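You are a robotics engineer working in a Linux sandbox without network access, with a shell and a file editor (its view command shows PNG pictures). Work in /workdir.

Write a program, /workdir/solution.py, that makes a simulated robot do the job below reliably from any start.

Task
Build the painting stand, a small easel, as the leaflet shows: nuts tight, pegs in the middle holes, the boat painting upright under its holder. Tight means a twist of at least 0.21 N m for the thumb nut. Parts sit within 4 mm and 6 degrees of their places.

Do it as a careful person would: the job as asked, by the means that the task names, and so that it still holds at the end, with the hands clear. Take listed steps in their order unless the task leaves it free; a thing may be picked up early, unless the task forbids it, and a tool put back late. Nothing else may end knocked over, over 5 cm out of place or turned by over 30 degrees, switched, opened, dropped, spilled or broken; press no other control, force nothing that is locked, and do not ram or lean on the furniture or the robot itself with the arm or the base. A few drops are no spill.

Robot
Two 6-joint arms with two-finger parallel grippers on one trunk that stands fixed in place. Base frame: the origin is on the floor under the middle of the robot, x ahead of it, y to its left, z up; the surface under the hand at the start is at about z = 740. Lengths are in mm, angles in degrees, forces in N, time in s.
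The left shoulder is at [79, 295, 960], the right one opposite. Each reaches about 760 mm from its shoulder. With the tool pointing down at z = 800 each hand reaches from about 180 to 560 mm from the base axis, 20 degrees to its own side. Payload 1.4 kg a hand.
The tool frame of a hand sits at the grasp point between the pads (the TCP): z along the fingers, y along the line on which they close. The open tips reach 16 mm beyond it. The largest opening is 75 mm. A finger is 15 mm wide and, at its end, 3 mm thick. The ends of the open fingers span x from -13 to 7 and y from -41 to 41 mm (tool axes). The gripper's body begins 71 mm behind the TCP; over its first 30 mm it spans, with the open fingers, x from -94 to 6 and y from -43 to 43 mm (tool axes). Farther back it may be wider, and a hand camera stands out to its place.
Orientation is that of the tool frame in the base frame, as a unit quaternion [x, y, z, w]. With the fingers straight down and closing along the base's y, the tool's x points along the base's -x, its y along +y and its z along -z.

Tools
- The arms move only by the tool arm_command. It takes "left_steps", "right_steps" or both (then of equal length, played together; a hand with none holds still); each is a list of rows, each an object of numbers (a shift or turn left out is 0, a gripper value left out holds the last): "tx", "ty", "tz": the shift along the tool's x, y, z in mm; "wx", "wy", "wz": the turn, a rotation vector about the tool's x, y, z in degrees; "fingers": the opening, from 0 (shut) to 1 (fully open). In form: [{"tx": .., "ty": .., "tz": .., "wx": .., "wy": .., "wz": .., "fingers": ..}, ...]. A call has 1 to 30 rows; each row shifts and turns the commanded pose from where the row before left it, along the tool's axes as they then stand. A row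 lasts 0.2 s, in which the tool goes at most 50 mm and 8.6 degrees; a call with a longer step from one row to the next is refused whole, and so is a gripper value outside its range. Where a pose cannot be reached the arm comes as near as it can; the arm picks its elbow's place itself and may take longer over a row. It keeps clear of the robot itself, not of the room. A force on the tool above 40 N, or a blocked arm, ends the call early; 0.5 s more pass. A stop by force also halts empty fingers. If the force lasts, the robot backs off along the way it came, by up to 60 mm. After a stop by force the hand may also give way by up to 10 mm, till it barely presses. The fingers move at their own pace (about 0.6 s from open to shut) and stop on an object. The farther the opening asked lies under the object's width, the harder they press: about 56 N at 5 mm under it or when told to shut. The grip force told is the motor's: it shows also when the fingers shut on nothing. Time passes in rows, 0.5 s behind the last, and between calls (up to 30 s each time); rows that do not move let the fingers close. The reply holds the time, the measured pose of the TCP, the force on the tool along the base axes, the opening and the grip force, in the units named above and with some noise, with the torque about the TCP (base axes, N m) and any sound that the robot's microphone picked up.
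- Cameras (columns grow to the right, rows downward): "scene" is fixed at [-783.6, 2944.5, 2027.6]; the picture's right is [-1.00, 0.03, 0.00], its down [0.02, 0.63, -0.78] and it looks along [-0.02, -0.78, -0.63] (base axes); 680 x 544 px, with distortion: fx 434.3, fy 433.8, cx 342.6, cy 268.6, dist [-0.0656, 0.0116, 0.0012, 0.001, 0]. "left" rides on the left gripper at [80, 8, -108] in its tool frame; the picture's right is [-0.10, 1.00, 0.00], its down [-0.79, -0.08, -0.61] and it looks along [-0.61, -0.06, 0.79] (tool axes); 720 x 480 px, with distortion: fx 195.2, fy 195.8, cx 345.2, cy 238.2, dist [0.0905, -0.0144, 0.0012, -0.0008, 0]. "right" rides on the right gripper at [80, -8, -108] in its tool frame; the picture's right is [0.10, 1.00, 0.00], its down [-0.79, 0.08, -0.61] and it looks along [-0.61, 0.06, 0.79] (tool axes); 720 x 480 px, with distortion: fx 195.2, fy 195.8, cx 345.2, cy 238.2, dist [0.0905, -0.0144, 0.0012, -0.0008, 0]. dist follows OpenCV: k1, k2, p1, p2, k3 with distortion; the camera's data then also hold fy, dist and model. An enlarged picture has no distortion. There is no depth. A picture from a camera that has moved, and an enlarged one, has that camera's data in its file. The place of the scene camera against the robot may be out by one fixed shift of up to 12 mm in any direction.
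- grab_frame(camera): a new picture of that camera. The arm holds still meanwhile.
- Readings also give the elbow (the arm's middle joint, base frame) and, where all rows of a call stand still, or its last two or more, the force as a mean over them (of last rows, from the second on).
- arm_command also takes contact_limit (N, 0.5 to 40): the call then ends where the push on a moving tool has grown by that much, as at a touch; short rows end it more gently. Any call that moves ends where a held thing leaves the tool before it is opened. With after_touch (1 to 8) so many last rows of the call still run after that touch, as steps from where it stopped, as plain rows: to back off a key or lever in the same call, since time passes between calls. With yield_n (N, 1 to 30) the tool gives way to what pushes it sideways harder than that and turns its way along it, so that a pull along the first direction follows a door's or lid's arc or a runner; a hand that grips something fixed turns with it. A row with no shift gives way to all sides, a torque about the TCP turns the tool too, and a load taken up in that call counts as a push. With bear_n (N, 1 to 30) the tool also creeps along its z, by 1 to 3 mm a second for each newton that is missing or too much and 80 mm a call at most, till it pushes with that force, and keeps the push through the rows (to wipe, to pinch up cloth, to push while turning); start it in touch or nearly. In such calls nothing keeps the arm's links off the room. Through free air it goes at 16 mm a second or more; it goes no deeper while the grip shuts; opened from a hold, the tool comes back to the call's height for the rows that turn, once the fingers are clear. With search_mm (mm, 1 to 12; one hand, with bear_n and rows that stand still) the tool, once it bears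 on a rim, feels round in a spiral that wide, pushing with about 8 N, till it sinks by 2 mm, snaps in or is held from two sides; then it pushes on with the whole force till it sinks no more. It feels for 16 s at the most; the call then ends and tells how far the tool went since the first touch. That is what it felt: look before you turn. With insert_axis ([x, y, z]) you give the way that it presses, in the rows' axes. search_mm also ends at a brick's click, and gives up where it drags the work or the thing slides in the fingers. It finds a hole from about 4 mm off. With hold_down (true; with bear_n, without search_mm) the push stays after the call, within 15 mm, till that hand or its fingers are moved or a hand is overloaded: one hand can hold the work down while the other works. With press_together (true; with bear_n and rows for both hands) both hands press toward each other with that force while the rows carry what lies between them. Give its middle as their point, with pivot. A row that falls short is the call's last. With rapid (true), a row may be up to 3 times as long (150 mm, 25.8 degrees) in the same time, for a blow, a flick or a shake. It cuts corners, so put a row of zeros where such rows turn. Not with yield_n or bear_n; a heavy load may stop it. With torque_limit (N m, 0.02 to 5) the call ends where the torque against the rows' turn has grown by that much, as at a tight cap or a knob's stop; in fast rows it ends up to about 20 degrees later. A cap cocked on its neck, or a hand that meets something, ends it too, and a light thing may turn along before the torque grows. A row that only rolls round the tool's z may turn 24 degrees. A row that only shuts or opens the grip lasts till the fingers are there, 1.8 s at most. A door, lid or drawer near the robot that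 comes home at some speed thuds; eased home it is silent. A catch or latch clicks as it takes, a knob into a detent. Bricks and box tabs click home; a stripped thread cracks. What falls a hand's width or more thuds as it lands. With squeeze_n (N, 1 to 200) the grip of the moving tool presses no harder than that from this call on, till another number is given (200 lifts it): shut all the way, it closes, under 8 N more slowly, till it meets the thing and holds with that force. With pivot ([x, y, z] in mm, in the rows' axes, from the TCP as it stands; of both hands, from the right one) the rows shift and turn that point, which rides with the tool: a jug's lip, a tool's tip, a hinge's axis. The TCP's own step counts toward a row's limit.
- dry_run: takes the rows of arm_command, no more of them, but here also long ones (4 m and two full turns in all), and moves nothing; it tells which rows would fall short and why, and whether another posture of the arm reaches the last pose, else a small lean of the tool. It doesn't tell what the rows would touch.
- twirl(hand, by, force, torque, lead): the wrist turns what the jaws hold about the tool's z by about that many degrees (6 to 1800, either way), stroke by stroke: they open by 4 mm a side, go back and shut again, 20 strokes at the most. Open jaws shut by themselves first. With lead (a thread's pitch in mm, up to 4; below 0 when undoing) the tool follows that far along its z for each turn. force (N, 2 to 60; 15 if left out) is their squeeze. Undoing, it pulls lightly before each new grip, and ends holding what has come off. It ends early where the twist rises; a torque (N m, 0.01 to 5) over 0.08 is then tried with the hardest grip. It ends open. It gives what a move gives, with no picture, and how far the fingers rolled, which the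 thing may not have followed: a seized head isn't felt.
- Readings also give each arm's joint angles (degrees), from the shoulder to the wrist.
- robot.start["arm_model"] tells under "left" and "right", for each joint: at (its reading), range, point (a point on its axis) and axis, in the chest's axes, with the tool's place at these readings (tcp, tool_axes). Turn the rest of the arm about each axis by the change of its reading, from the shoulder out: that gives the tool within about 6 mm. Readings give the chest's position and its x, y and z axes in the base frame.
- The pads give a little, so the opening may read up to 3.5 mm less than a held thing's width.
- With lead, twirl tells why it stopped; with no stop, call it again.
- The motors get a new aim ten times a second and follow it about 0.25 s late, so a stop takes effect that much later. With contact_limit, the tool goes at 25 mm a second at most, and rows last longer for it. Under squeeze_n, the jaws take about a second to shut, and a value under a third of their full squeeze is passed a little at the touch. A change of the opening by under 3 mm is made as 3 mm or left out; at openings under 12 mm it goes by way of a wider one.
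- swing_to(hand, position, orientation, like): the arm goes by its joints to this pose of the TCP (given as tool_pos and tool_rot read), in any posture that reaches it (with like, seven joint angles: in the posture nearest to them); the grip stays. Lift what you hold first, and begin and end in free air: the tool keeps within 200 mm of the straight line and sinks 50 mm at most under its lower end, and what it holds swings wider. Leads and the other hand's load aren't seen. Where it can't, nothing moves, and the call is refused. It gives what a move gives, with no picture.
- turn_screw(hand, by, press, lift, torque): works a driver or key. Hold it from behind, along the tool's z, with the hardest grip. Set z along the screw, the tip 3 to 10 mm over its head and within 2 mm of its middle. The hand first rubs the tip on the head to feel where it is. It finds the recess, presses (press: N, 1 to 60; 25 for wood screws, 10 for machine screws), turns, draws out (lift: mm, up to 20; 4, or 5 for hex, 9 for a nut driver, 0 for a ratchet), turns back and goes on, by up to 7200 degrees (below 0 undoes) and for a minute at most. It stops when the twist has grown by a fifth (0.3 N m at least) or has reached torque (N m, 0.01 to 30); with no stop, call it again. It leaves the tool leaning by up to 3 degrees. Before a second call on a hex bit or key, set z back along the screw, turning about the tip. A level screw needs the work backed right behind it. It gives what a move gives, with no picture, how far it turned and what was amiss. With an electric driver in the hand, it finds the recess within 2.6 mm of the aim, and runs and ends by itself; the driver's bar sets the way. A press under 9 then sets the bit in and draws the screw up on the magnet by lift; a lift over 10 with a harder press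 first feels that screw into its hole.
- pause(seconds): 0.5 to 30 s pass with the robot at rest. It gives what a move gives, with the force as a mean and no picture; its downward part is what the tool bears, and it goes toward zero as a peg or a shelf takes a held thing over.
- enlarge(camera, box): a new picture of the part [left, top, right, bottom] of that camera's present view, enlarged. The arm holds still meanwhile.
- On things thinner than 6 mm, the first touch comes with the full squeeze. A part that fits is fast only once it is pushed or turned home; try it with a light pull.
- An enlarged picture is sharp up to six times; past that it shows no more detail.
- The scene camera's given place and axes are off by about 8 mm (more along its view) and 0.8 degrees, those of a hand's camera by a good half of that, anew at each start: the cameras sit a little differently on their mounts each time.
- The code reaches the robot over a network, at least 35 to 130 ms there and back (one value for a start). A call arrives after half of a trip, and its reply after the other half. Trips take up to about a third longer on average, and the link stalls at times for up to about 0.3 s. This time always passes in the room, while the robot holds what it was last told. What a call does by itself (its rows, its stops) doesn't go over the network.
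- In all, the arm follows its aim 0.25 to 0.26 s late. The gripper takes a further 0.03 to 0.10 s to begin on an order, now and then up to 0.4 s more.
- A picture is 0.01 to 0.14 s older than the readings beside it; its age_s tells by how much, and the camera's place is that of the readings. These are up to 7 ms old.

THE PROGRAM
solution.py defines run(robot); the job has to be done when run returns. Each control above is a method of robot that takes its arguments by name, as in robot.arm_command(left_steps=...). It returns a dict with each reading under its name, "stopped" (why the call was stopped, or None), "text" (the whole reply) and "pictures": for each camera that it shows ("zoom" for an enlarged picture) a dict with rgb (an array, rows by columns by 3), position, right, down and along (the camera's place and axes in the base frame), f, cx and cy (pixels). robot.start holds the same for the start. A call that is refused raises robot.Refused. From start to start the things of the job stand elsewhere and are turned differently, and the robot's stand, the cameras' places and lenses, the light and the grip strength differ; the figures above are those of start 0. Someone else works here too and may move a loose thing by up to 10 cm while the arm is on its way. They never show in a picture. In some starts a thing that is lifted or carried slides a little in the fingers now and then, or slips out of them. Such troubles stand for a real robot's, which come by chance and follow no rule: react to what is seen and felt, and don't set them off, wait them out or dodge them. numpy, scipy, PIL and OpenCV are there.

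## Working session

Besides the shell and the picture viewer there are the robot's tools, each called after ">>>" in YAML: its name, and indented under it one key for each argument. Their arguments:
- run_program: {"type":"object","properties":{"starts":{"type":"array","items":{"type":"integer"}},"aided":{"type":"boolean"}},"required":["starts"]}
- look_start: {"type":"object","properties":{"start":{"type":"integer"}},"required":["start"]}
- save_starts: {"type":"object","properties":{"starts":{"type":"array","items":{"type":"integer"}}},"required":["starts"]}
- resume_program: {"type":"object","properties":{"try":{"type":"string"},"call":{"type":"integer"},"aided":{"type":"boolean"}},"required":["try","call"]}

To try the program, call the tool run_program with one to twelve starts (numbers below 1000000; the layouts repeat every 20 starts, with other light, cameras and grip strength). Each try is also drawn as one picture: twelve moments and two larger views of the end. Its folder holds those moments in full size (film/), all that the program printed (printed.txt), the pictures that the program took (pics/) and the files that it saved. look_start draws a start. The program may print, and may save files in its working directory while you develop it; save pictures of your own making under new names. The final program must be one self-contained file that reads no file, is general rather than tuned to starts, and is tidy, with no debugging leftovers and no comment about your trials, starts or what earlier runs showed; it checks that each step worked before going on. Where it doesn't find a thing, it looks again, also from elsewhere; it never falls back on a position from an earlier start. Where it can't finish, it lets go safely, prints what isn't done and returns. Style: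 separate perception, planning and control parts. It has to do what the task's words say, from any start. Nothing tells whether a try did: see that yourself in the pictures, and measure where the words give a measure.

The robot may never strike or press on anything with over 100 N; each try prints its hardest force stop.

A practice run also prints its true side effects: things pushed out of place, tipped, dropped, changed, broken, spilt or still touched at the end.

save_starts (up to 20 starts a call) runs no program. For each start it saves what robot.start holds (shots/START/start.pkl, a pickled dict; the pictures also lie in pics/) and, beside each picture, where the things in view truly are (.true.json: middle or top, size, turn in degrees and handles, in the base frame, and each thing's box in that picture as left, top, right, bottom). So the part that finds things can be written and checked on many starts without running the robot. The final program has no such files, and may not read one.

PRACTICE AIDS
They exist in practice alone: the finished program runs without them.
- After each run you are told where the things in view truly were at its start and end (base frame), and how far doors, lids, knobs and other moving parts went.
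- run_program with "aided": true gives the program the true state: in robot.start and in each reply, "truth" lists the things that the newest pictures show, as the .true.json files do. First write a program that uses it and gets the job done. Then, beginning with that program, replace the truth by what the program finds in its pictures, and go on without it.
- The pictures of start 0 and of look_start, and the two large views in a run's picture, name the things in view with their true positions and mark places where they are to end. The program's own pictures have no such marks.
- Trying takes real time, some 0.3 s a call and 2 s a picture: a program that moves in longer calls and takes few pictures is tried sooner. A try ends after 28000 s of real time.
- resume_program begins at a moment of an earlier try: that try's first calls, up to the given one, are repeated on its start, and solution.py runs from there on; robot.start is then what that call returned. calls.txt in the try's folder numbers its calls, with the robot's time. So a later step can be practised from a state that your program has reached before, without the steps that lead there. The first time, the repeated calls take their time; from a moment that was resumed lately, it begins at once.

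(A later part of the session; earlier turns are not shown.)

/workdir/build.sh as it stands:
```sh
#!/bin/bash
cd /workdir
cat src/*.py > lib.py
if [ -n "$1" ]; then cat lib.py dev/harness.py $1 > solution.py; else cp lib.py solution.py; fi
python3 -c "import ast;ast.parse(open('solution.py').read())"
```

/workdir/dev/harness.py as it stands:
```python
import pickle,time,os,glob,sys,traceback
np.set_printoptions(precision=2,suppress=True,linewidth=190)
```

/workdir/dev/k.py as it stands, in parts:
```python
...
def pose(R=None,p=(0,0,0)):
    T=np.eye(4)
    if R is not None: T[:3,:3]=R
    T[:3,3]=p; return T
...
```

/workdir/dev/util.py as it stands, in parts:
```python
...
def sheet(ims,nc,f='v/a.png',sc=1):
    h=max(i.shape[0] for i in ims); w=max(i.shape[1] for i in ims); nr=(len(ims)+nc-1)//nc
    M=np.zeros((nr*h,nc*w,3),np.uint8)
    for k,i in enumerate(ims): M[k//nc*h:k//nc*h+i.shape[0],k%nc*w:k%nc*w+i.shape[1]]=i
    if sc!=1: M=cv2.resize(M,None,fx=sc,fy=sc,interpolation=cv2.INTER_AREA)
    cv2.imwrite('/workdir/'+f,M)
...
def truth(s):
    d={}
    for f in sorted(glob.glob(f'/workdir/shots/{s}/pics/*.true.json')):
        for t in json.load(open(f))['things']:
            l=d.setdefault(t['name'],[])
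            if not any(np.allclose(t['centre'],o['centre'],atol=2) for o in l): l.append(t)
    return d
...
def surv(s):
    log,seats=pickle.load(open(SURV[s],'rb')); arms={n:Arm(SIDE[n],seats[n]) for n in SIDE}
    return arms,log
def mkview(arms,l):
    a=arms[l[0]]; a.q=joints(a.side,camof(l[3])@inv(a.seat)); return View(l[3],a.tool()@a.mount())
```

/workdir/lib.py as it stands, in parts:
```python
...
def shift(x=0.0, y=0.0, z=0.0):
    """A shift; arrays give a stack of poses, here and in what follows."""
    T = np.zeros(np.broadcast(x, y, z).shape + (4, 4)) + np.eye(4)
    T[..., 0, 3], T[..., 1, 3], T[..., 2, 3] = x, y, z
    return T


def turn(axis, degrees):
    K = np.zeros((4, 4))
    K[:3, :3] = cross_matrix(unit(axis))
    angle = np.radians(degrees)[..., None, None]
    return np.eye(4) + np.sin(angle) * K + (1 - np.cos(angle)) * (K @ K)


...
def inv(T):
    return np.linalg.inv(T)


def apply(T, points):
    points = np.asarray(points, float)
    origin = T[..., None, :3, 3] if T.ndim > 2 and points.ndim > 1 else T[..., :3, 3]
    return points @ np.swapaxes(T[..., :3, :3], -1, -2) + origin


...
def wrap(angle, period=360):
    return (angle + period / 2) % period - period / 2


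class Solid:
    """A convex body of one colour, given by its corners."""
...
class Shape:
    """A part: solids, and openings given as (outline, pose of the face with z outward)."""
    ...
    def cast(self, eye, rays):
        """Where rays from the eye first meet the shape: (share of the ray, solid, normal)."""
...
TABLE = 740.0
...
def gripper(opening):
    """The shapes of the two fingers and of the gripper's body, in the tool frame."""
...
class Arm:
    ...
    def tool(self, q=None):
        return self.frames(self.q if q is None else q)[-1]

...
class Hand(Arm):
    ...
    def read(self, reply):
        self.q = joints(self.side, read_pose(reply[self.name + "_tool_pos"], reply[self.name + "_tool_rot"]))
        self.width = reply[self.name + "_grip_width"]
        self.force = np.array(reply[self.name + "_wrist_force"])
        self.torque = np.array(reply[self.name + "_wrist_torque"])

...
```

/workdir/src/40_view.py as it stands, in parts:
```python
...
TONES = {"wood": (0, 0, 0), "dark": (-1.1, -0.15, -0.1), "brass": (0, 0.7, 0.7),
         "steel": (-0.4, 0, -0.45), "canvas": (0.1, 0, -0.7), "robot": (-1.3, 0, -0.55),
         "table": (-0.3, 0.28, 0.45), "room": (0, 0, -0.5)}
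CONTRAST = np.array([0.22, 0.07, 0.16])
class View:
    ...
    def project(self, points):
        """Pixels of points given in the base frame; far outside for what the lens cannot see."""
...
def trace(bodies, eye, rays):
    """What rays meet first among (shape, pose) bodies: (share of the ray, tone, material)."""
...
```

```bash
cd /workdir && cat src/44_estimate.py src/70_hand.py dev/util.py dev/t5.py
```

```text
# =============================================================================
# Perception: where the hands and the things truly are, from all sightings
# =============================================================================

class Arm:
    """The true pose of a hand at given readings. Its errors are learnt from pictures:
    joint zeros, the stand's shift and tilt, the joints' give under weight, the camera's seat."""

    USUAL = np.r_[np.zeros(11), 0.05, 0.03, 0.35, 0.8, 0.0, np.zeros(6)]
    SPREAD = np.r_[1.0, 1.0, 1.5, 3.0, 3.0, 3.0, 12, 12, 12, 0.8, 0.8, 0.04, 0.06, 0.3, 0.5, 0.7, 3, 3, 5, 0.5, 0.5, 0.5]
    WEIGHTS = np.array([0.0137, 0.0098, 0.0044, 0.0039, 0.0078])
    CENTRES = [(0, 0, 130), (120, 0, 55), (0, 0, -50), (0, 0, -10), (-25, 0, -95)]

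    def __init__(self, side, seat):
        self.side, self.seat = side, seat
        self.root = shift(60, 300 * side, 960)
        self.errors = self.USUAL.copy()
        self.q = np.zeros(6)

    def axes(self, frames):
        """A point on the axis of each joint but the first, and its direction."""
        shoulder, elbow, wrist, palm = frames[:4]
        ways = [T[..., :3, 1] for T in (shoulder, elbow, wrist)] + [self.side * palm[..., :3, k] for k in (0, 2)]
        return np.stack([T[..., :3, 3] for T in (shoulder, elbow, wrist, palm, palm)], -2), np.stack(ways, -2)

    def torques(self, q):
        """Gravity's torque in N m on all joints but the first."""
        frames = links(self.side, q)
        points, ways = self.axes(frames)
        beyond = np.triu(np.ones((5, 5))) * self.WEIGHTS
        centres = np.stack([apply(T, centre) for T, centre in zip(frames, self.CENTRES)], -2)
        levers = beyond @ centres - beyond.sum(1)[:, None] * points
        return levers[..., 0] * ways[..., 1] - levers[..., 1] * ways[..., 0]

    def stand(self):
        return about(self.root, from_step(np.r_[self.errors[6:11], 0]))

    def skew(self, torques):
        """By how much the joints truly stand off their readings."""
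        return self.errors[:6] + np.insert(self.errors[11:16] * torques, 0, 0, axis=-1)

    def frames(self, q):
        stand = self.stand()
        return [stand @ T for T in links(self.side, q + self.skew(self.torques(q)))]

    def tool(self, q=None):
        return self.frames(self.q if q is None else q)[-1]

    def mount(self):
        """The camera's pose in the tool frame."""
        return self.seat @ from_step(self.errors[16:])

    def solve(self, tool):
        """The joint readings at which the hand truly has this pose."""
        true = joints(self.side, inv(self.stand()) @ tool)
        q = true - self.skew(self.torques(true - self.errors[:6]))
        return np.where(true[..., 2:3] < 16, true, q)

    def slopes(self, q, torques):
        """The tool's pose, and its steps (base frame) for a unit of each error."""
        stand, frames = self.stand(), links(self.side, q + self.skew(torques))
        points, ways = self.axes(frames)
        points, ways = np.vstack([self.root[:3, 3], points]), np.vstack([-self.side * Z, ways])
        screws = carry(stand) @ np.c_[np.radians(np.cross(points, ways)), ways].T
        return stand @ frames[-1], np.hstack([screws, carry(stand @ self.root)[:, :5], screws[:, 1:] * torques,
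                                              np.zeros((6, 6))])

    def camera_slopes(self, q, torques):
        tool, slopes = self.slopes(q, torques)
        camera = tool @ self.mount()
        slopes[:, 16:] = carry(camera)
        return camera, slopes


class Place:
    """Where something rests, in the base frame or in the tool frame of the arm that carries it,
    with what was known of that before it was seen."""

    def __init__(self, pose, covariance, carrier=None):
        self.pose = self.guess = pose
        self.covariance = self.guess_covariance = covariance
        self.carrier = carrier


class Sighting:
    """A fit, kept as the pose of a place in the camera's frame, with the arms' readings."""

    def __init__(self, arm, view, fit, place):
        self.arm, self.place = arm, place
        self.postures = {a: (a.q, a.torques(a.q)) for a in (arm, place.carrier) if a}
        self.seen = inv(view.pose) @ fit.pose
        shake = doubt(0.05, 0.03) if place.carrier is arm else doubt(0.4, 0.1, inv(self.seen) @ shift(z=130))
        self.weight = np.linalg.solve(np.eye(6) + fit.information @ shake, fit.information)

    def miss(self):
        """By what step this misses its place, and how that changes with the errors of each arm."""
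        camera, slopes = self.arm.camera_slopes(*self.postures[self.arm])
        pose, slopes, carrier = self.place.pose, {self.arm: slopes}, self.place.carrier
        if carrier:
            tool, carried = carrier.slopes(*self.postures[carrier])
            pose, slopes[carrier] = tool @ pose, slopes.get(carrier, 0) - carried
        back = inv(pose)
        return to_step(back @ camera @ self.seen), {arm: carry(back) @ own for arm, own in slopes.items()}


class Estimator:
    """Least squares over both arms' errors and all places."""

    def __init__(self, arms):
        n = len(Arm.SPREAD)
        self.spans = {arm: np.arange(n * k, n * k + n) for k, arm in enumerate(arms)}
        self.covariance = np.diag(np.tile(Arm.SPREAD, len(self.spans)) ** 2)
        self.sightings = []

    def camera_doubt(self, arm, q, pose):
        """The covariance, in steps of this pose, that the arm's errors give to a thing seen there."""
        slopes = carry(inv(pose)) @ arm.camera_slopes(q, arm.torques(q))[1]
        return slopes @ self.covariance[np.ix_(self.spans[arm], self.spans[arm])] @ slopes.T

    def update(self, rounds=2):
        places = list(dict.fromkeys(sighting.place for sighting in self.sightings))
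        n = len(self.spans) * len(Arm.SPREAD)
        spans = {place: np.arange(6) + n + 6 * k for k, place in enumerate(places)}
        for _ in range(rounds):
            normal, pull = np.zeros((n + 6 * len(places),) * 2), np.zeros(n + 6 * len(places))
            for arm, span in self.spans.items():
                normal[span, span], pull[span] = Arm.SPREAD ** -2, (Arm.USUAL - arm.errors) / Arm.SPREAD ** 2
            for place, span in spans.items():
                stiffness = np.linalg.inv(place.guess_covariance)
                normal[np.ix_(span, span)], pull[span] = stiffness, stiffness @ to_step(inv(place.pose) @ place.guess)
            for sighting in self.sightings:
                miss, slopes = sighting.miss()
                columns = np.concatenate([*(self.spans[arm] for arm in slopes), spans[sighting.place]])
                slopes = np.hstack([*slopes.values(), -np.eye(6)])
                weight = sighting.weight / (1 + miss @ sighting.weight @ miss / 25)
                normal[np.ix_(columns, columns)] += slopes.T @ weight @ slopes
                pull[columns] -= slopes.T @ weight @ miss
            self.covariance = np.linalg.inv(normal)
            step = self.covariance @ pull
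            for arm, span in self.spans.items():
                arm.errors = arm.errors + step[span]
            for place, span in spans.items():
                place.pose, place.covariance = place.pose @ from_step(step[span]), self.covariance[np.ix_(span, span)]


# =============================================================================
# Control: moving one hand
# =============================================================================

class Trouble(Exception):
    """A step cannot be finished as things stand."""


def read_pose(position, quaternion):
    pose = shift(*position)
    pose[:3, :3] = Rotation.from_quat(quaternion).as_matrix()
    return pose


def camera_pose(picture):
    return frame(picture["right"], picture["along"], picture["position"])


def eased(count):
    share = np.arange(1, count + 1) / count
    return share * share * (3 - 2 * share)


class Hand(Arm):
    """An arm that can be moved. q is the posture that it reads, aim the one that it was told."""

    LAG = 0.6                                     # degrees that friction leaves between the two

    def __init__(self, robot, name):
        start = robot.start
        tool = read_pose(start[name + "_tool_pos"], start[name + "_tool_rot"])
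        super().__init__(SIDE[name], inv(tool) @ camera_pose(start["pictures"][name]))
        self.robot, self.name = robot, name
        self.other = self.load = None
        self.read(start)
        self.aim, self.opening = self.q, self.width

    def read(self, reply):
        self.q = joints(self.side, read_pose(reply[self.name + "_tool_pos"], reply[self.name + "_tool_rot"]))
        self.width = reply[self.name + "_grip_width"]
        self.force = np.array(reply[self.name + "_wrist_force"])
        self.torque = np.array(reply[self.name + "_wrist_torque"])

    def rows(self, postures):
        poses = links(self.side, np.array([self.aim, *postures]))[-1]
        return [dict(zip(("tx", "ty", "tz", "wx", "wy", "wz"), to_step(step).tolist()))
                for step in inv(poses[:-1]) @ poses[1:]]

    def command(self, rows, **options):
        reply = self.robot.arm_command(**{self.name + "_steps": rows}, **options)
        self.read(reply)
        self.other.read(reply)
        return reply

    def play(self, postures, opening=None, **options):
        """Aim at these postures, one a row. Returns why that was stopped, or None."""
        for first in range(0, len(postures), 30):
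            part = postures[first:first + 30]
            rows = self.rows(part)
            if opening is not None:
                self.opening, rows[0]["fingers"] = opening, float(np.clip(opening / WIDEST, 0, 1))
            stopped = self.command(rows, **options)["stopped"]
            self.aim = self.q if stopped else part[-1]
            if stopped:
                return stopped
        return None

    def sweep(self, start, end):
        """The postures, one a row, of a smooth move by the joints."""
        poses = links(self.side, np.linspace(start, end, 9))[-1]
        rows = 8 * max(max(mm / 44, degrees / 7.8) for mm, degrees in map(gap, poses[:-1], poses[1:]))
        return start + np.outer(eased(math.ceil(1.5 * max(rows, np.abs(end - start).max() / 11)) + 1), end - start)

    def travel(self, path, opening=None):
        """Go through free air by these postures."""
        corners = [self.aim, *path]
        stopped = self.play(np.vstack([self.sweep(a, b) for a, b in zip(corners, corners[1:])]), opening)
        self.aim = self.q + np.clip(self.aim - self.q, -self.LAG, self.LAG)
        return stopped

    def line(self, tool, stride=12.0, **options):
        """Go straight to a true pose, by at most stride mm a row."""
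        start = self.tool()
        mm, degrees = gap(start, tool)
        count = math.ceil(1.5 * max(mm / stride, degrees / 6)) + (mm > 4)
        way = self.solve(np.array([blend(start, tool, share) for share in eased(max(count, 1))]))
        if leeway(way).min() < 0:
            raise Trouble(f"the {self.name} hand cannot reach there")
        return self.play(way + self.aim - self.q, **options)

    def settle(self, tool, point=PAD, within=0.4, tries=6):
        """Nudge the hand in free air till a point of it lies where this true pose has it."""
        for _ in range(tries):
            now = self.tool()
            if np.linalg.norm(apply(now, point) - apply(tool, point)) < within and gap(now, tool)[1] < 0.5:
                break
            self.line(tool)

    def grip(self, opening, **options):
        return self.play([self.aim] * 2, opening, **options)

    def picture(self, box):
        """An enlarged picture, placed by what is known of the arm's errors."""
        picture = self.robot.enlarge(camera=self.name, box=[float(edge) for edge in box])["pictures"]["zoom"]
        self.q = joints(self.side, camera_pose(picture) @ inv(self.seat))
        return View(picture, self.tool() @ self.mount())
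import sys,json,glob,pickle,time
sys.path.insert(0,'/workdir')
from lib import *
np.set_printoptions(precision=2,suppress=True,linewidth=170)
def loadview(f):
    f=f[:-4] if f.endswith('.png') else f
    p=json.load(open(f+'.json')); p['rgb']=cv2.imread(f+'.png')[...,::-1]
    return View(p,frame(p['right'],p['along'],p['position']))
def draw(view,outs,sc=1,cols=((0,255,0),(255,0,255),(255,255,0),(0,0,255))):
    im=cv2.resize(np.ascontiguousarray(view.rgb[...,::-1]),None,fx=sc,fy=sc,interpolation=cv2.INTER_CUBIC)
    for k,o in enumerate(outs):
        for p,t in zip(o.pixels,o.along):
            a=((p-t*1.2+.5)*sc-.5)*16; b=((p+t*1.2+.5)*sc-.5)*16
            cv2.line(im,tuple(a.astype(int)),tuple(b.astype(int)),cols[k%len(cols)],1,cv2.LINE_AA,4)
    return im
def sheet(ims,nc,f='v/a.png',sc=1):
    h=max(i.shape[0] for i in ims); w=max(i.shape[1] for i in ims); nr=(len(ims)+nc-1)//nc
    M=np.zeros((nr*h,nc*w,3),np.uint8)
    for k,i in enumerate(ims): M[k//nc*h:k//nc*h+i.shape[0],k%nc*w:k%nc*w+i.shape[1]]=i
    if sc!=1: M=cv2.resize(M,None,fx=sc,fy=sc,interpolation=cv2.INTER_AREA)
    cv2.imwrite('/workdir/'+f,M)
def rd(r,h):
    T=shift(*r[h+'_tool_pos']); T[:3,:3]=Rotation.from_quat(r[h+'_tool_rot']).as_matrix(); return T
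def camof(p): return frame(p['right'],p['along'],p['position'])
def cal3():
    c=pickle.load(open('/workdir/v/cal3.pkl','rb')); arms={}
    for h in SIDE: arms[h]=Arm(SIDE[h],c[h][0]); arms[h].errors=c[h][1]
    return arms
def calview(arms,h,p):
    q=joints(SIDE[h],camof(p)@inv(arms[h].seat)); return View(p,arms[h].tool(q)@arms[h].mount())
def rectify(v,F,xs,ys,res,grid=10):
    gx,gy=np.meshgrid(np.arange(xs[0],xs[1],1/res),np.arange(ys[0],ys[1],1/res))
    uv=v.project(apply(F,np.dstack([gx,gy,0*gx]))).astype(np.float32)
    im=cv2.remap(np.ascontiguousarray(v.rgb[...,::-1]),uv[...,0],uv[...,1],cv2.INTER_CUBIC)
    im=(255*(im/255.)**.7).astype(np.uint8); o=im.copy()
    for x in range(int(np.ceil(xs[0]/grid))*grid,int(xs[1]),grid):
        u=int((x-xs[0])*res); cv2.line(o,(u,0),(u,9999),(0,255,0) if x else (0,0,255),1); cv2.putText(im,str(x),(u+1,10),0,.35,(255,0,0),1);cv2.putText(o,str(x),(u+1,10),0,.35,(255,0,0),1)
    for y in range(int(np.ceil(ys[0]/grid))*grid,int(ys[1]),grid):
        u=int((y-ys[0])*res); cv2.line(o,(0,u),(9999,u),(0,255,0) if y else (0,0,255),1); cv2.putText(im,str(y),(1,u-1),0,.35,(255,0,0),1);cv2.putText(o,str(y),(1,u-1),0,.35,(255,0,0),1)
    return cv2.addWeighted(im,.7,o,.3,0)
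def truth(s):
    d={}
    for f in sorted(glob.glob(f'/workdir/shots/{s}/pics/*.true.json')):
        for t in json.load(open(f))['things']:
            l=d.setdefault(t['name'],[])
            if not any(np.allclose(t['centre'],o['centre'],atol=2) for o in l): l.append(t)
    return d
SURV={int(f.split('start')[1].split('/')[0]):f for f in sorted(glob.glob('/workdir/runs/01[12]_start*/log.pkl'))}
def surv(s):
    log,seats=pickle.load(open(SURV[s],'rb')); arms={n:Arm(SIDE[n],seats[n]) for n in SIDE}
    return arms,log
def mkview(arms,l):
    a=arms[l[0]]; a.q=joints(a.side,camof(l[3])@inv(a.seat)); return View(l[3],a.tool()@a.mount())
def run(robot):
    H={n:Hand(robot,n) for n in SIDE}; H['left'].other=H['right']; H['right'].other=H['left']
    log=[]
    def go(h,T): 
        s=h.travel([joints(h.side,T)])
        if s: print(s)
    for h in H.values():
        log.append((h.name,'fingers',h.q,robot.enlarge(camera=h.name,box=[200.,170.,490.,330.])['pictures']['zoom'],h.width))
    order=sorted(H.values(),key=lambda h:-abs(h.tool()[1,3]))
    for h in order: go(h,tool_pose((270,h.side*400,1000),h.side*15,0))
    for h in H.values():
        s=h.side
        for P,yaw,pitch in (((280,370,1010),8,8),((420,380,1050),0,27),((400,130,1050),-12,25),((290,110,1015),-22,14)):
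            go(h,tool_pose((P[0],s*P[1],P[2]),s*yaw,pitch))
            log.append((h.name,'survey',h.q,robot.enlarge(camera=h.name,box=[130.,0.,570.,290.])['pictures']['zoom'],h.width))
        go(h,tool_pose((270,h.side*400,1000),h.side*15,0))
    pickle.dump((log,{n:h.seat for n,h in H.items()}),open('log.pkl','wb'))
```

```bash
cd /workdir && cat > dev/d0.py <<'E'
from util import *
arms,log=surv(22)
ims=[]
for l in log[2:]:
    print(l[0],l[3]['rgb'].shape,l[3]['f'])
    ims.append(np.ascontiguousarray(l[3]['rgb'][...,::-1]))
sheet(ims,3,sc=.7)
for k,v in truth(2).items(): print(k,[(t['centre'],t.get('size'),t.get('turn')) for t in v], list(v[0].keys()) if k=='base' else '')
E
python3 dev/d0.py
```

```text
left (482, 720, 3) 346.5
left (482, 720, 3) 346.5
left (482, 720, 3) 346.5
left (482, 720, 3) 346.5
right (482, 720, 3) 346.5
right (482, 720, 3) 346.5
right (482, 720, 3) 346.5
right (482, 720, 3) 346.5
easel base [([462.0, 46.0, 775.0], [250.0, 220.0, 69.0], None)] 
easel upright [([394.0, 341.0, 749.0], [24.0, 18.0, 211.0], None), ([450.0, 346.0, 749.0], [24.0, 18.0, 211.0], None)] 
ledge peg [([526.0, -182.0, 758.0], [20.0, 20.0, 75.0], None), ([530.0, -243.0, 758.0], [20.0, 20.0, 75.0], None)] 
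easel mast [([298.0, 368.0, 746.0], [30.0, 12.0, 310.0], None)] 
cross rail [([502.0, 365.0, 747.0], [236.0, 24.0, 14.0], None)] 
canvas ledge [([565.0, 344.0, 755.0], [250.0, 44.0, 30.0], None)] 
canvas holder [([332.0, -215.0, 751.0], [56.0, 52.0, 23.0], None)] 
boat painting [([656.0, -262.0, 836.0], [130.0, 16.0, 180.0], None)] 
thumb nut [([675.0, -31.0, 747.0], [28.0, 28.0, 14.0], None), ([394.0, -343.0, 747.0], [28.0, 28.0, 14.0], None)] 
peg rest [([524.0, -213.0, 749.0], [100.0, 36.0, 18.0], None)] 
leaflet [([755.0, 245.0, 873.0], [420.0, 193.0, 265.0], None)] 
```

View /workdir/v/a.png

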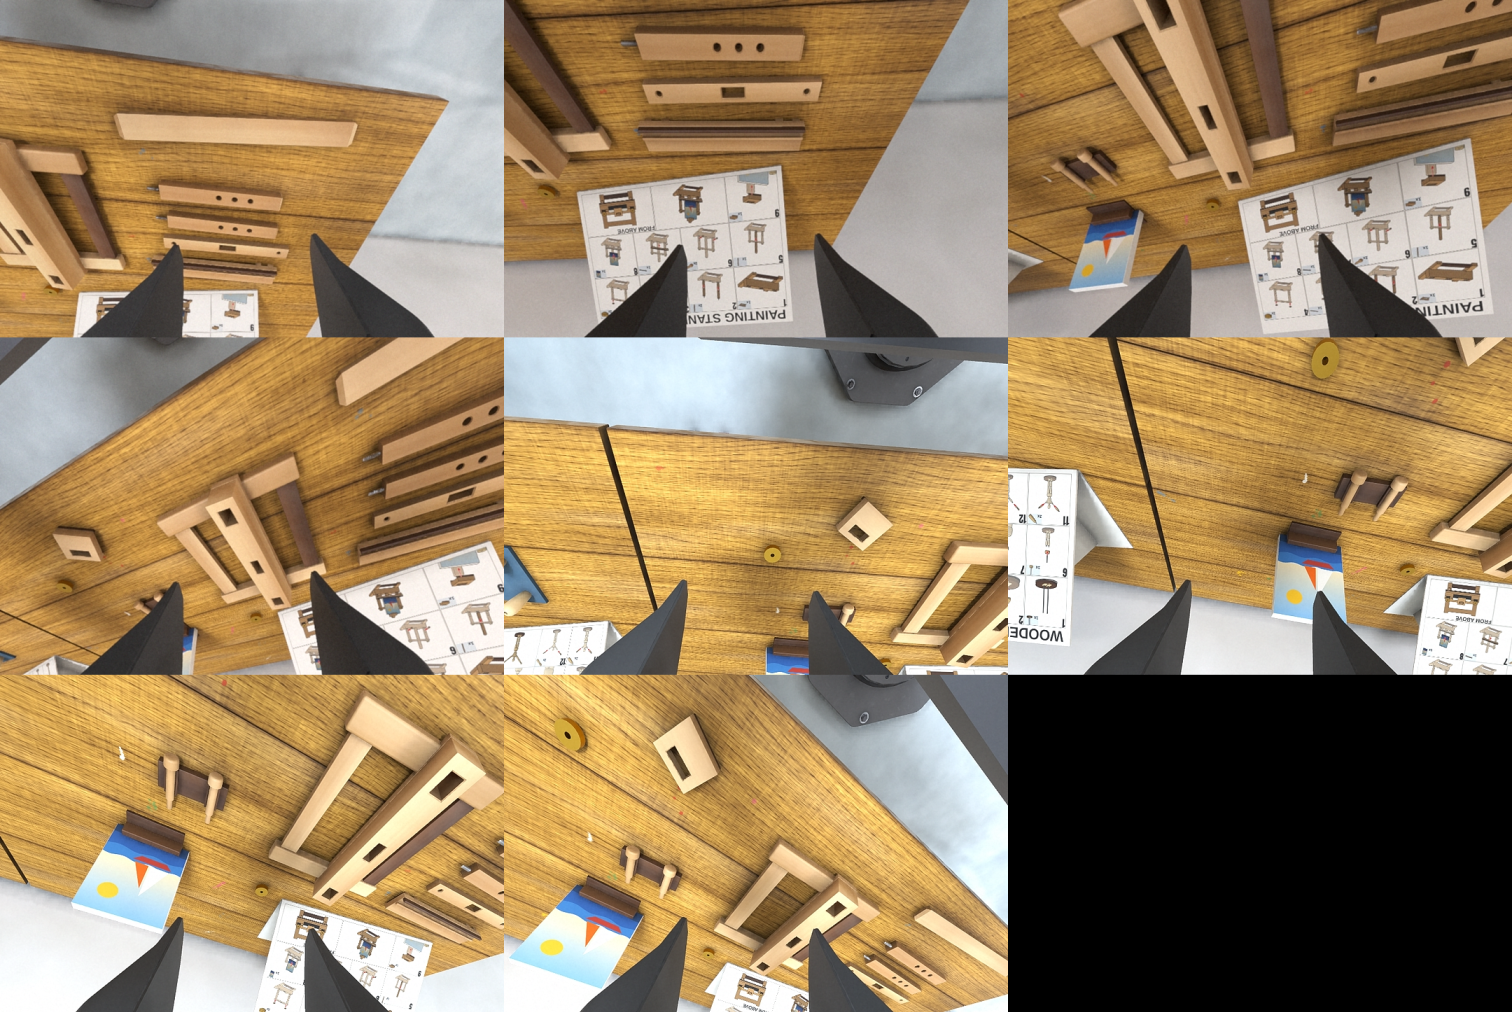

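```bash
cd /workdir && cat >> src/20_kit.py <<'E'
LEAFLET = Shape([Solid([(x, y, z) for x in (-210, 210) for y, z in ((-96, 0), (0, 266), (96, 0))], "paper")])
E
python3 - <<'E'
import re
s=open('/workdir/src/40_view.py').read()
s=s.replace('''"table": (-0.3, 0.28, 0.45), "room": (0, 0, -0.5)}''','''"table": (-0.3, 0.28, 0.45), "room": (0, 0, -0.5), "paper": (0.2, 0, -0.45), "sea": (-0.4, -0.1, -1.6)}''')
open('/workdir/src/40_view.py','w').write(s)
E
cat > dev/d1.py <<'E'
# calibrate each survey with the truth as a hint; tone statistics
from util import *
def tpose(name,t):
    x,y,z=t['centre']; yaw=t['turn_deg'] if 'turn_deg' in t else t['yaw']
    return x,y,z,yaw
print(truth(2)['easel base'][0])
E
./build.sh; python3 dev/d1.py
```

```text
{'name': 'easel base', 'centre': [462.0, 46.0, 775.0], 'size': [250.0, 220.0, 69.0], 'yaw': -179.0, 'tilt': 0, 'foot_top_z': [740.0, 809.0], 'box': [112, 143, 297, 281]}
```

```bash
cd /workdir && cat > src/46_find.py <<'E'


# =============================================================================
# Perception: finding parts anywhere on the table
# =============================================================================

def materials(view, bodies):
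    """How likely each pixel is to show each material, judged against the table's colour;
    "open" is where these (shape, pose) bodies do not hide the view."""
    tones = cv2.GaussianBlur(view.tones, (0, 0), 1.0)
    coarse = tones[2::4, 2::4]
    pixels = np.dstack(np.meshgrid(np.arange(coarse.shape[1]), np.arange(coarse.shape[0]))) * 4 + 2
    hidden = np.isfinite(trace(bodies, view.pose[:3, 3], view.rays(pixels))[0]).reshape(coarse.shape[:2])
    yellow = coarse[..., 1] + coarse[..., 2] / 2
    table = np.median(coarse[yellow > np.percentile(yellow, 92) - 0.4], axis=0)
    odds = {}
    for name in ("wood", "dark", "brass", "table", "paper", "sea"):
        miss = (tones - table - np.subtract(TONES[name], TONES["table"]).astype(np.float32)) / SPREAD_OF_TONES
        odds[name] = (1 + (miss * miss).sum(2) / 4) ** -4
    total = sum(odds.values())
    shown = ~ndimage.binary_dilation(hidden, iterations=2)
    return {"open": cv2.resize(shown.astype(np.float32), tuple(view.size)), **{name: odds[name] / total for name in odds}}


def signature(shape, rest):
    """Groups of probes (material, height, points, inside) that tell a resting part from above."""
    corners = apply(rest, shape.corners)[:, :2]
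    middle, half = (corners.max(0) + corners.min(0)) / 2, np.ptp(corners, axis=0) / 2
    grid = middle + np.dstack(np.meshgrid(*(np.arange(-(h // 2) - 6, h // 2 + 7) * 2 for h in half), indexing="ij"))
    eye = np.r_[middle, 1e5]
    share, solid, _ = shape.cast(apply(inv(rest), eye), (np.c_[grid.reshape(-1, 2), np.zeros(grid.size // 2)] - eye) @ rest[:3, :3])
    hit = np.isfinite(share).reshape(grid.shape[:2])
    height = np.where(hit, 1e5 * (1 - share.reshape(hit.shape)), 0)
    tone = np.array([body.tone for body in shape.solids])[solid].reshape(hit.shape)
    apart, nearest = ndimage.distance_transform_edt(~hit, 2, return_indices=True)
    level = np.round(height[tuple(nearest)] / 5) * 5
    inner = hit & (ndimage.maximum_filter(height, 3) - ndimage.minimum_filter(height, 3) < 6)
    zone = np.trunc((grid - middle) / (half - np.minimum(12, half / 2.5))).clip(-1, 1)
    zone = np.where(half > 20, zone, zone * ~hit[..., None])
    groups = {}
    for cell in zip(*np.nonzero(inner | (np.abs(apart - 7) < 1.5))):
        material = tone[cell] if hit[cell] else shape.solids[0].tone
        if hit[cell] or np.abs(zone[cell]).sum() < 2 or half.min() > 20:
            groups.setdefault((material, level[cell], hit[cell], *zone[cell]), []).append(grid[cell])
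    return [(material, z, np.array(points)[np.linspace(0, len(points) - 1, 2 + min(len(points) // 30, 4)).astype(int)], inside)
            for (material, z, inside, *_), points in groups.items() if len(points) > 3]


class Chart:
    """What some views show of each material at any height, laid out over the table."""

    PITCH = 3.0

    def __init__(self, views, low=(90, -720), high=(930, 720)):
        self.views, self.low = views, np.array(low, float)
        self.grid = np.dstack(np.meshgrid(*(np.arange(a, b, self.PITCH) for a, b in zip(low, high)), indexing="ij"))
        self.levels, self.layers = {}, {}

    def level(self, view, z):
        """The pixels in which a view shows the cells at this height, and how well."""
        if (view, z) not in self.levels:
            points = np.dstack([self.grid, np.full(self.grid.shape[:2], TABLE + z)])
            pixels = view.project(points).astype(np.float32)
            rays = view.pose[:3, 3] - points
            weight = 400 ** 2 * np.maximum(rays[..., 2], 60) / np.linalg.norm(rays, axis=2) ** 3
            self.levels[view, z] = pixels, cv2.remap(view.materials["open"], pixels, None, cv2.INTER_LINEAR) * weight
        return self.levels[view, z]

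    def layer(self, material, z, inside=True):
        """How likely each cell is to hold this material at that height or, not inside, to be clear of it."""
        if (material, z, inside) not in self.layers:
            total, weights = 0.3 * 0.03, 0.03
            for view in self.views:
                pixels, weight = self.level(view, z)
                seen = cv2.remap(view.materials[material], pixels, None, cv2.INTER_LINEAR)
                if not inside:
                    below, known = self.level(view, 0)
                    seen = 1 - np.minimum(seen, cv2.remap(view.materials[material], below, None, cv2.INTER_LINEAR) + (known == 0))
                total, weights = total + seen * weight, weights + weight
            self.layers[material, z, inside] = (total / weights).astype(np.float32)
        return self.layers[material, z, inside]

    def candidates(self, probes, count, period=360):
        """The best places for a signature: (score, pose on the table)."""
        radius = max(np.linalg.norm(points, axis=1).max() for _, _, points, _ in probes)
        pad, (rows, cols) = int(radius / self.PITCH) + 2, self.grid.shape[:2]
        layers = [np.pad(self.layer(material, z, inside), pad, constant_values=0.3) for material, z, _, inside in probes]
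        yaws = np.linspace(0, period, math.ceil(period / np.clip(600 / radius, 4, 15)), endpoint=False)
        scores = np.zeros((len(yaws), rows, cols), np.float32)
        for score, yaw in zip(scores, yaws):
            for layer, (_, _, points, _) in zip(layers, probes):
                cells = np.round(points @ turn(Z, yaw)[:2, :2].T / self.PITCH).astype(int) + pad
                score += 1 / (0.1 + sum(layer[i:i + rows, j:j + cols] for i, j in cells) / len(cells))
        scores = len(probes) / scores - 0.1
        found = []
        for _ in range(count):
            k, i, j = np.unravel_index(scores.argmax(), scores.shape)
            found.append((float(scores[k, i, j]), shift(*self.grid[i, j], TABLE) @ turn(Z, yaws[k])))
            n = int(np.clip(radius / 3, 15, 33) / self.PITCH)
            scores[np.abs(wrap(yaws - yaws[k], period)) < 45, max(i - n, 0):i + n + 1, max(j - n, 0):j + n + 1] = 0
        return found
E
sed -i 's/^CONTRAST = .*/&\nSPREAD_OF_TONES = np.array([0.35, 0.11, 0.2], np.float32)/' src/40_view.py
./build.sh; cat > dev/d1.py <<'E'
from util import *
arms,log=surv(22)
def own(a): return [(s,a.tool()) for s in gripper(75)]
ims=[]
for s,k in ((22,4),(22,8),(27,5),(29,8),(34,5),(37,9)):
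    arms,log=surv(s); l=log[k]; v=mkview(arms,l); t=time.time(); m=materials(v,own(arms[l[0]])); print(time.time()-t)
    cols=dict(wood=(120,160,220),dark=(0,0,200),brass=(0,255,0),table=(40,70,70),paper=(255,255,255),sea=(255,80,0))
    im=sum(m[n][...,None]*np.array(c) for n,c in cols.items())*(.3+.7*m['open'][...,None])
    ims+=[np.ascontiguousarray(v.rgb[...,::-1]),im.astype(np.uint8)]
sheet(ims,4,sc=.55)
E
python3 dev/d1.py
```

```text
0.24713611602783203
0.11250448226928711
0.1035928726196289
0.10042643547058105
0.10490703582763672
0.10349225997924805
```

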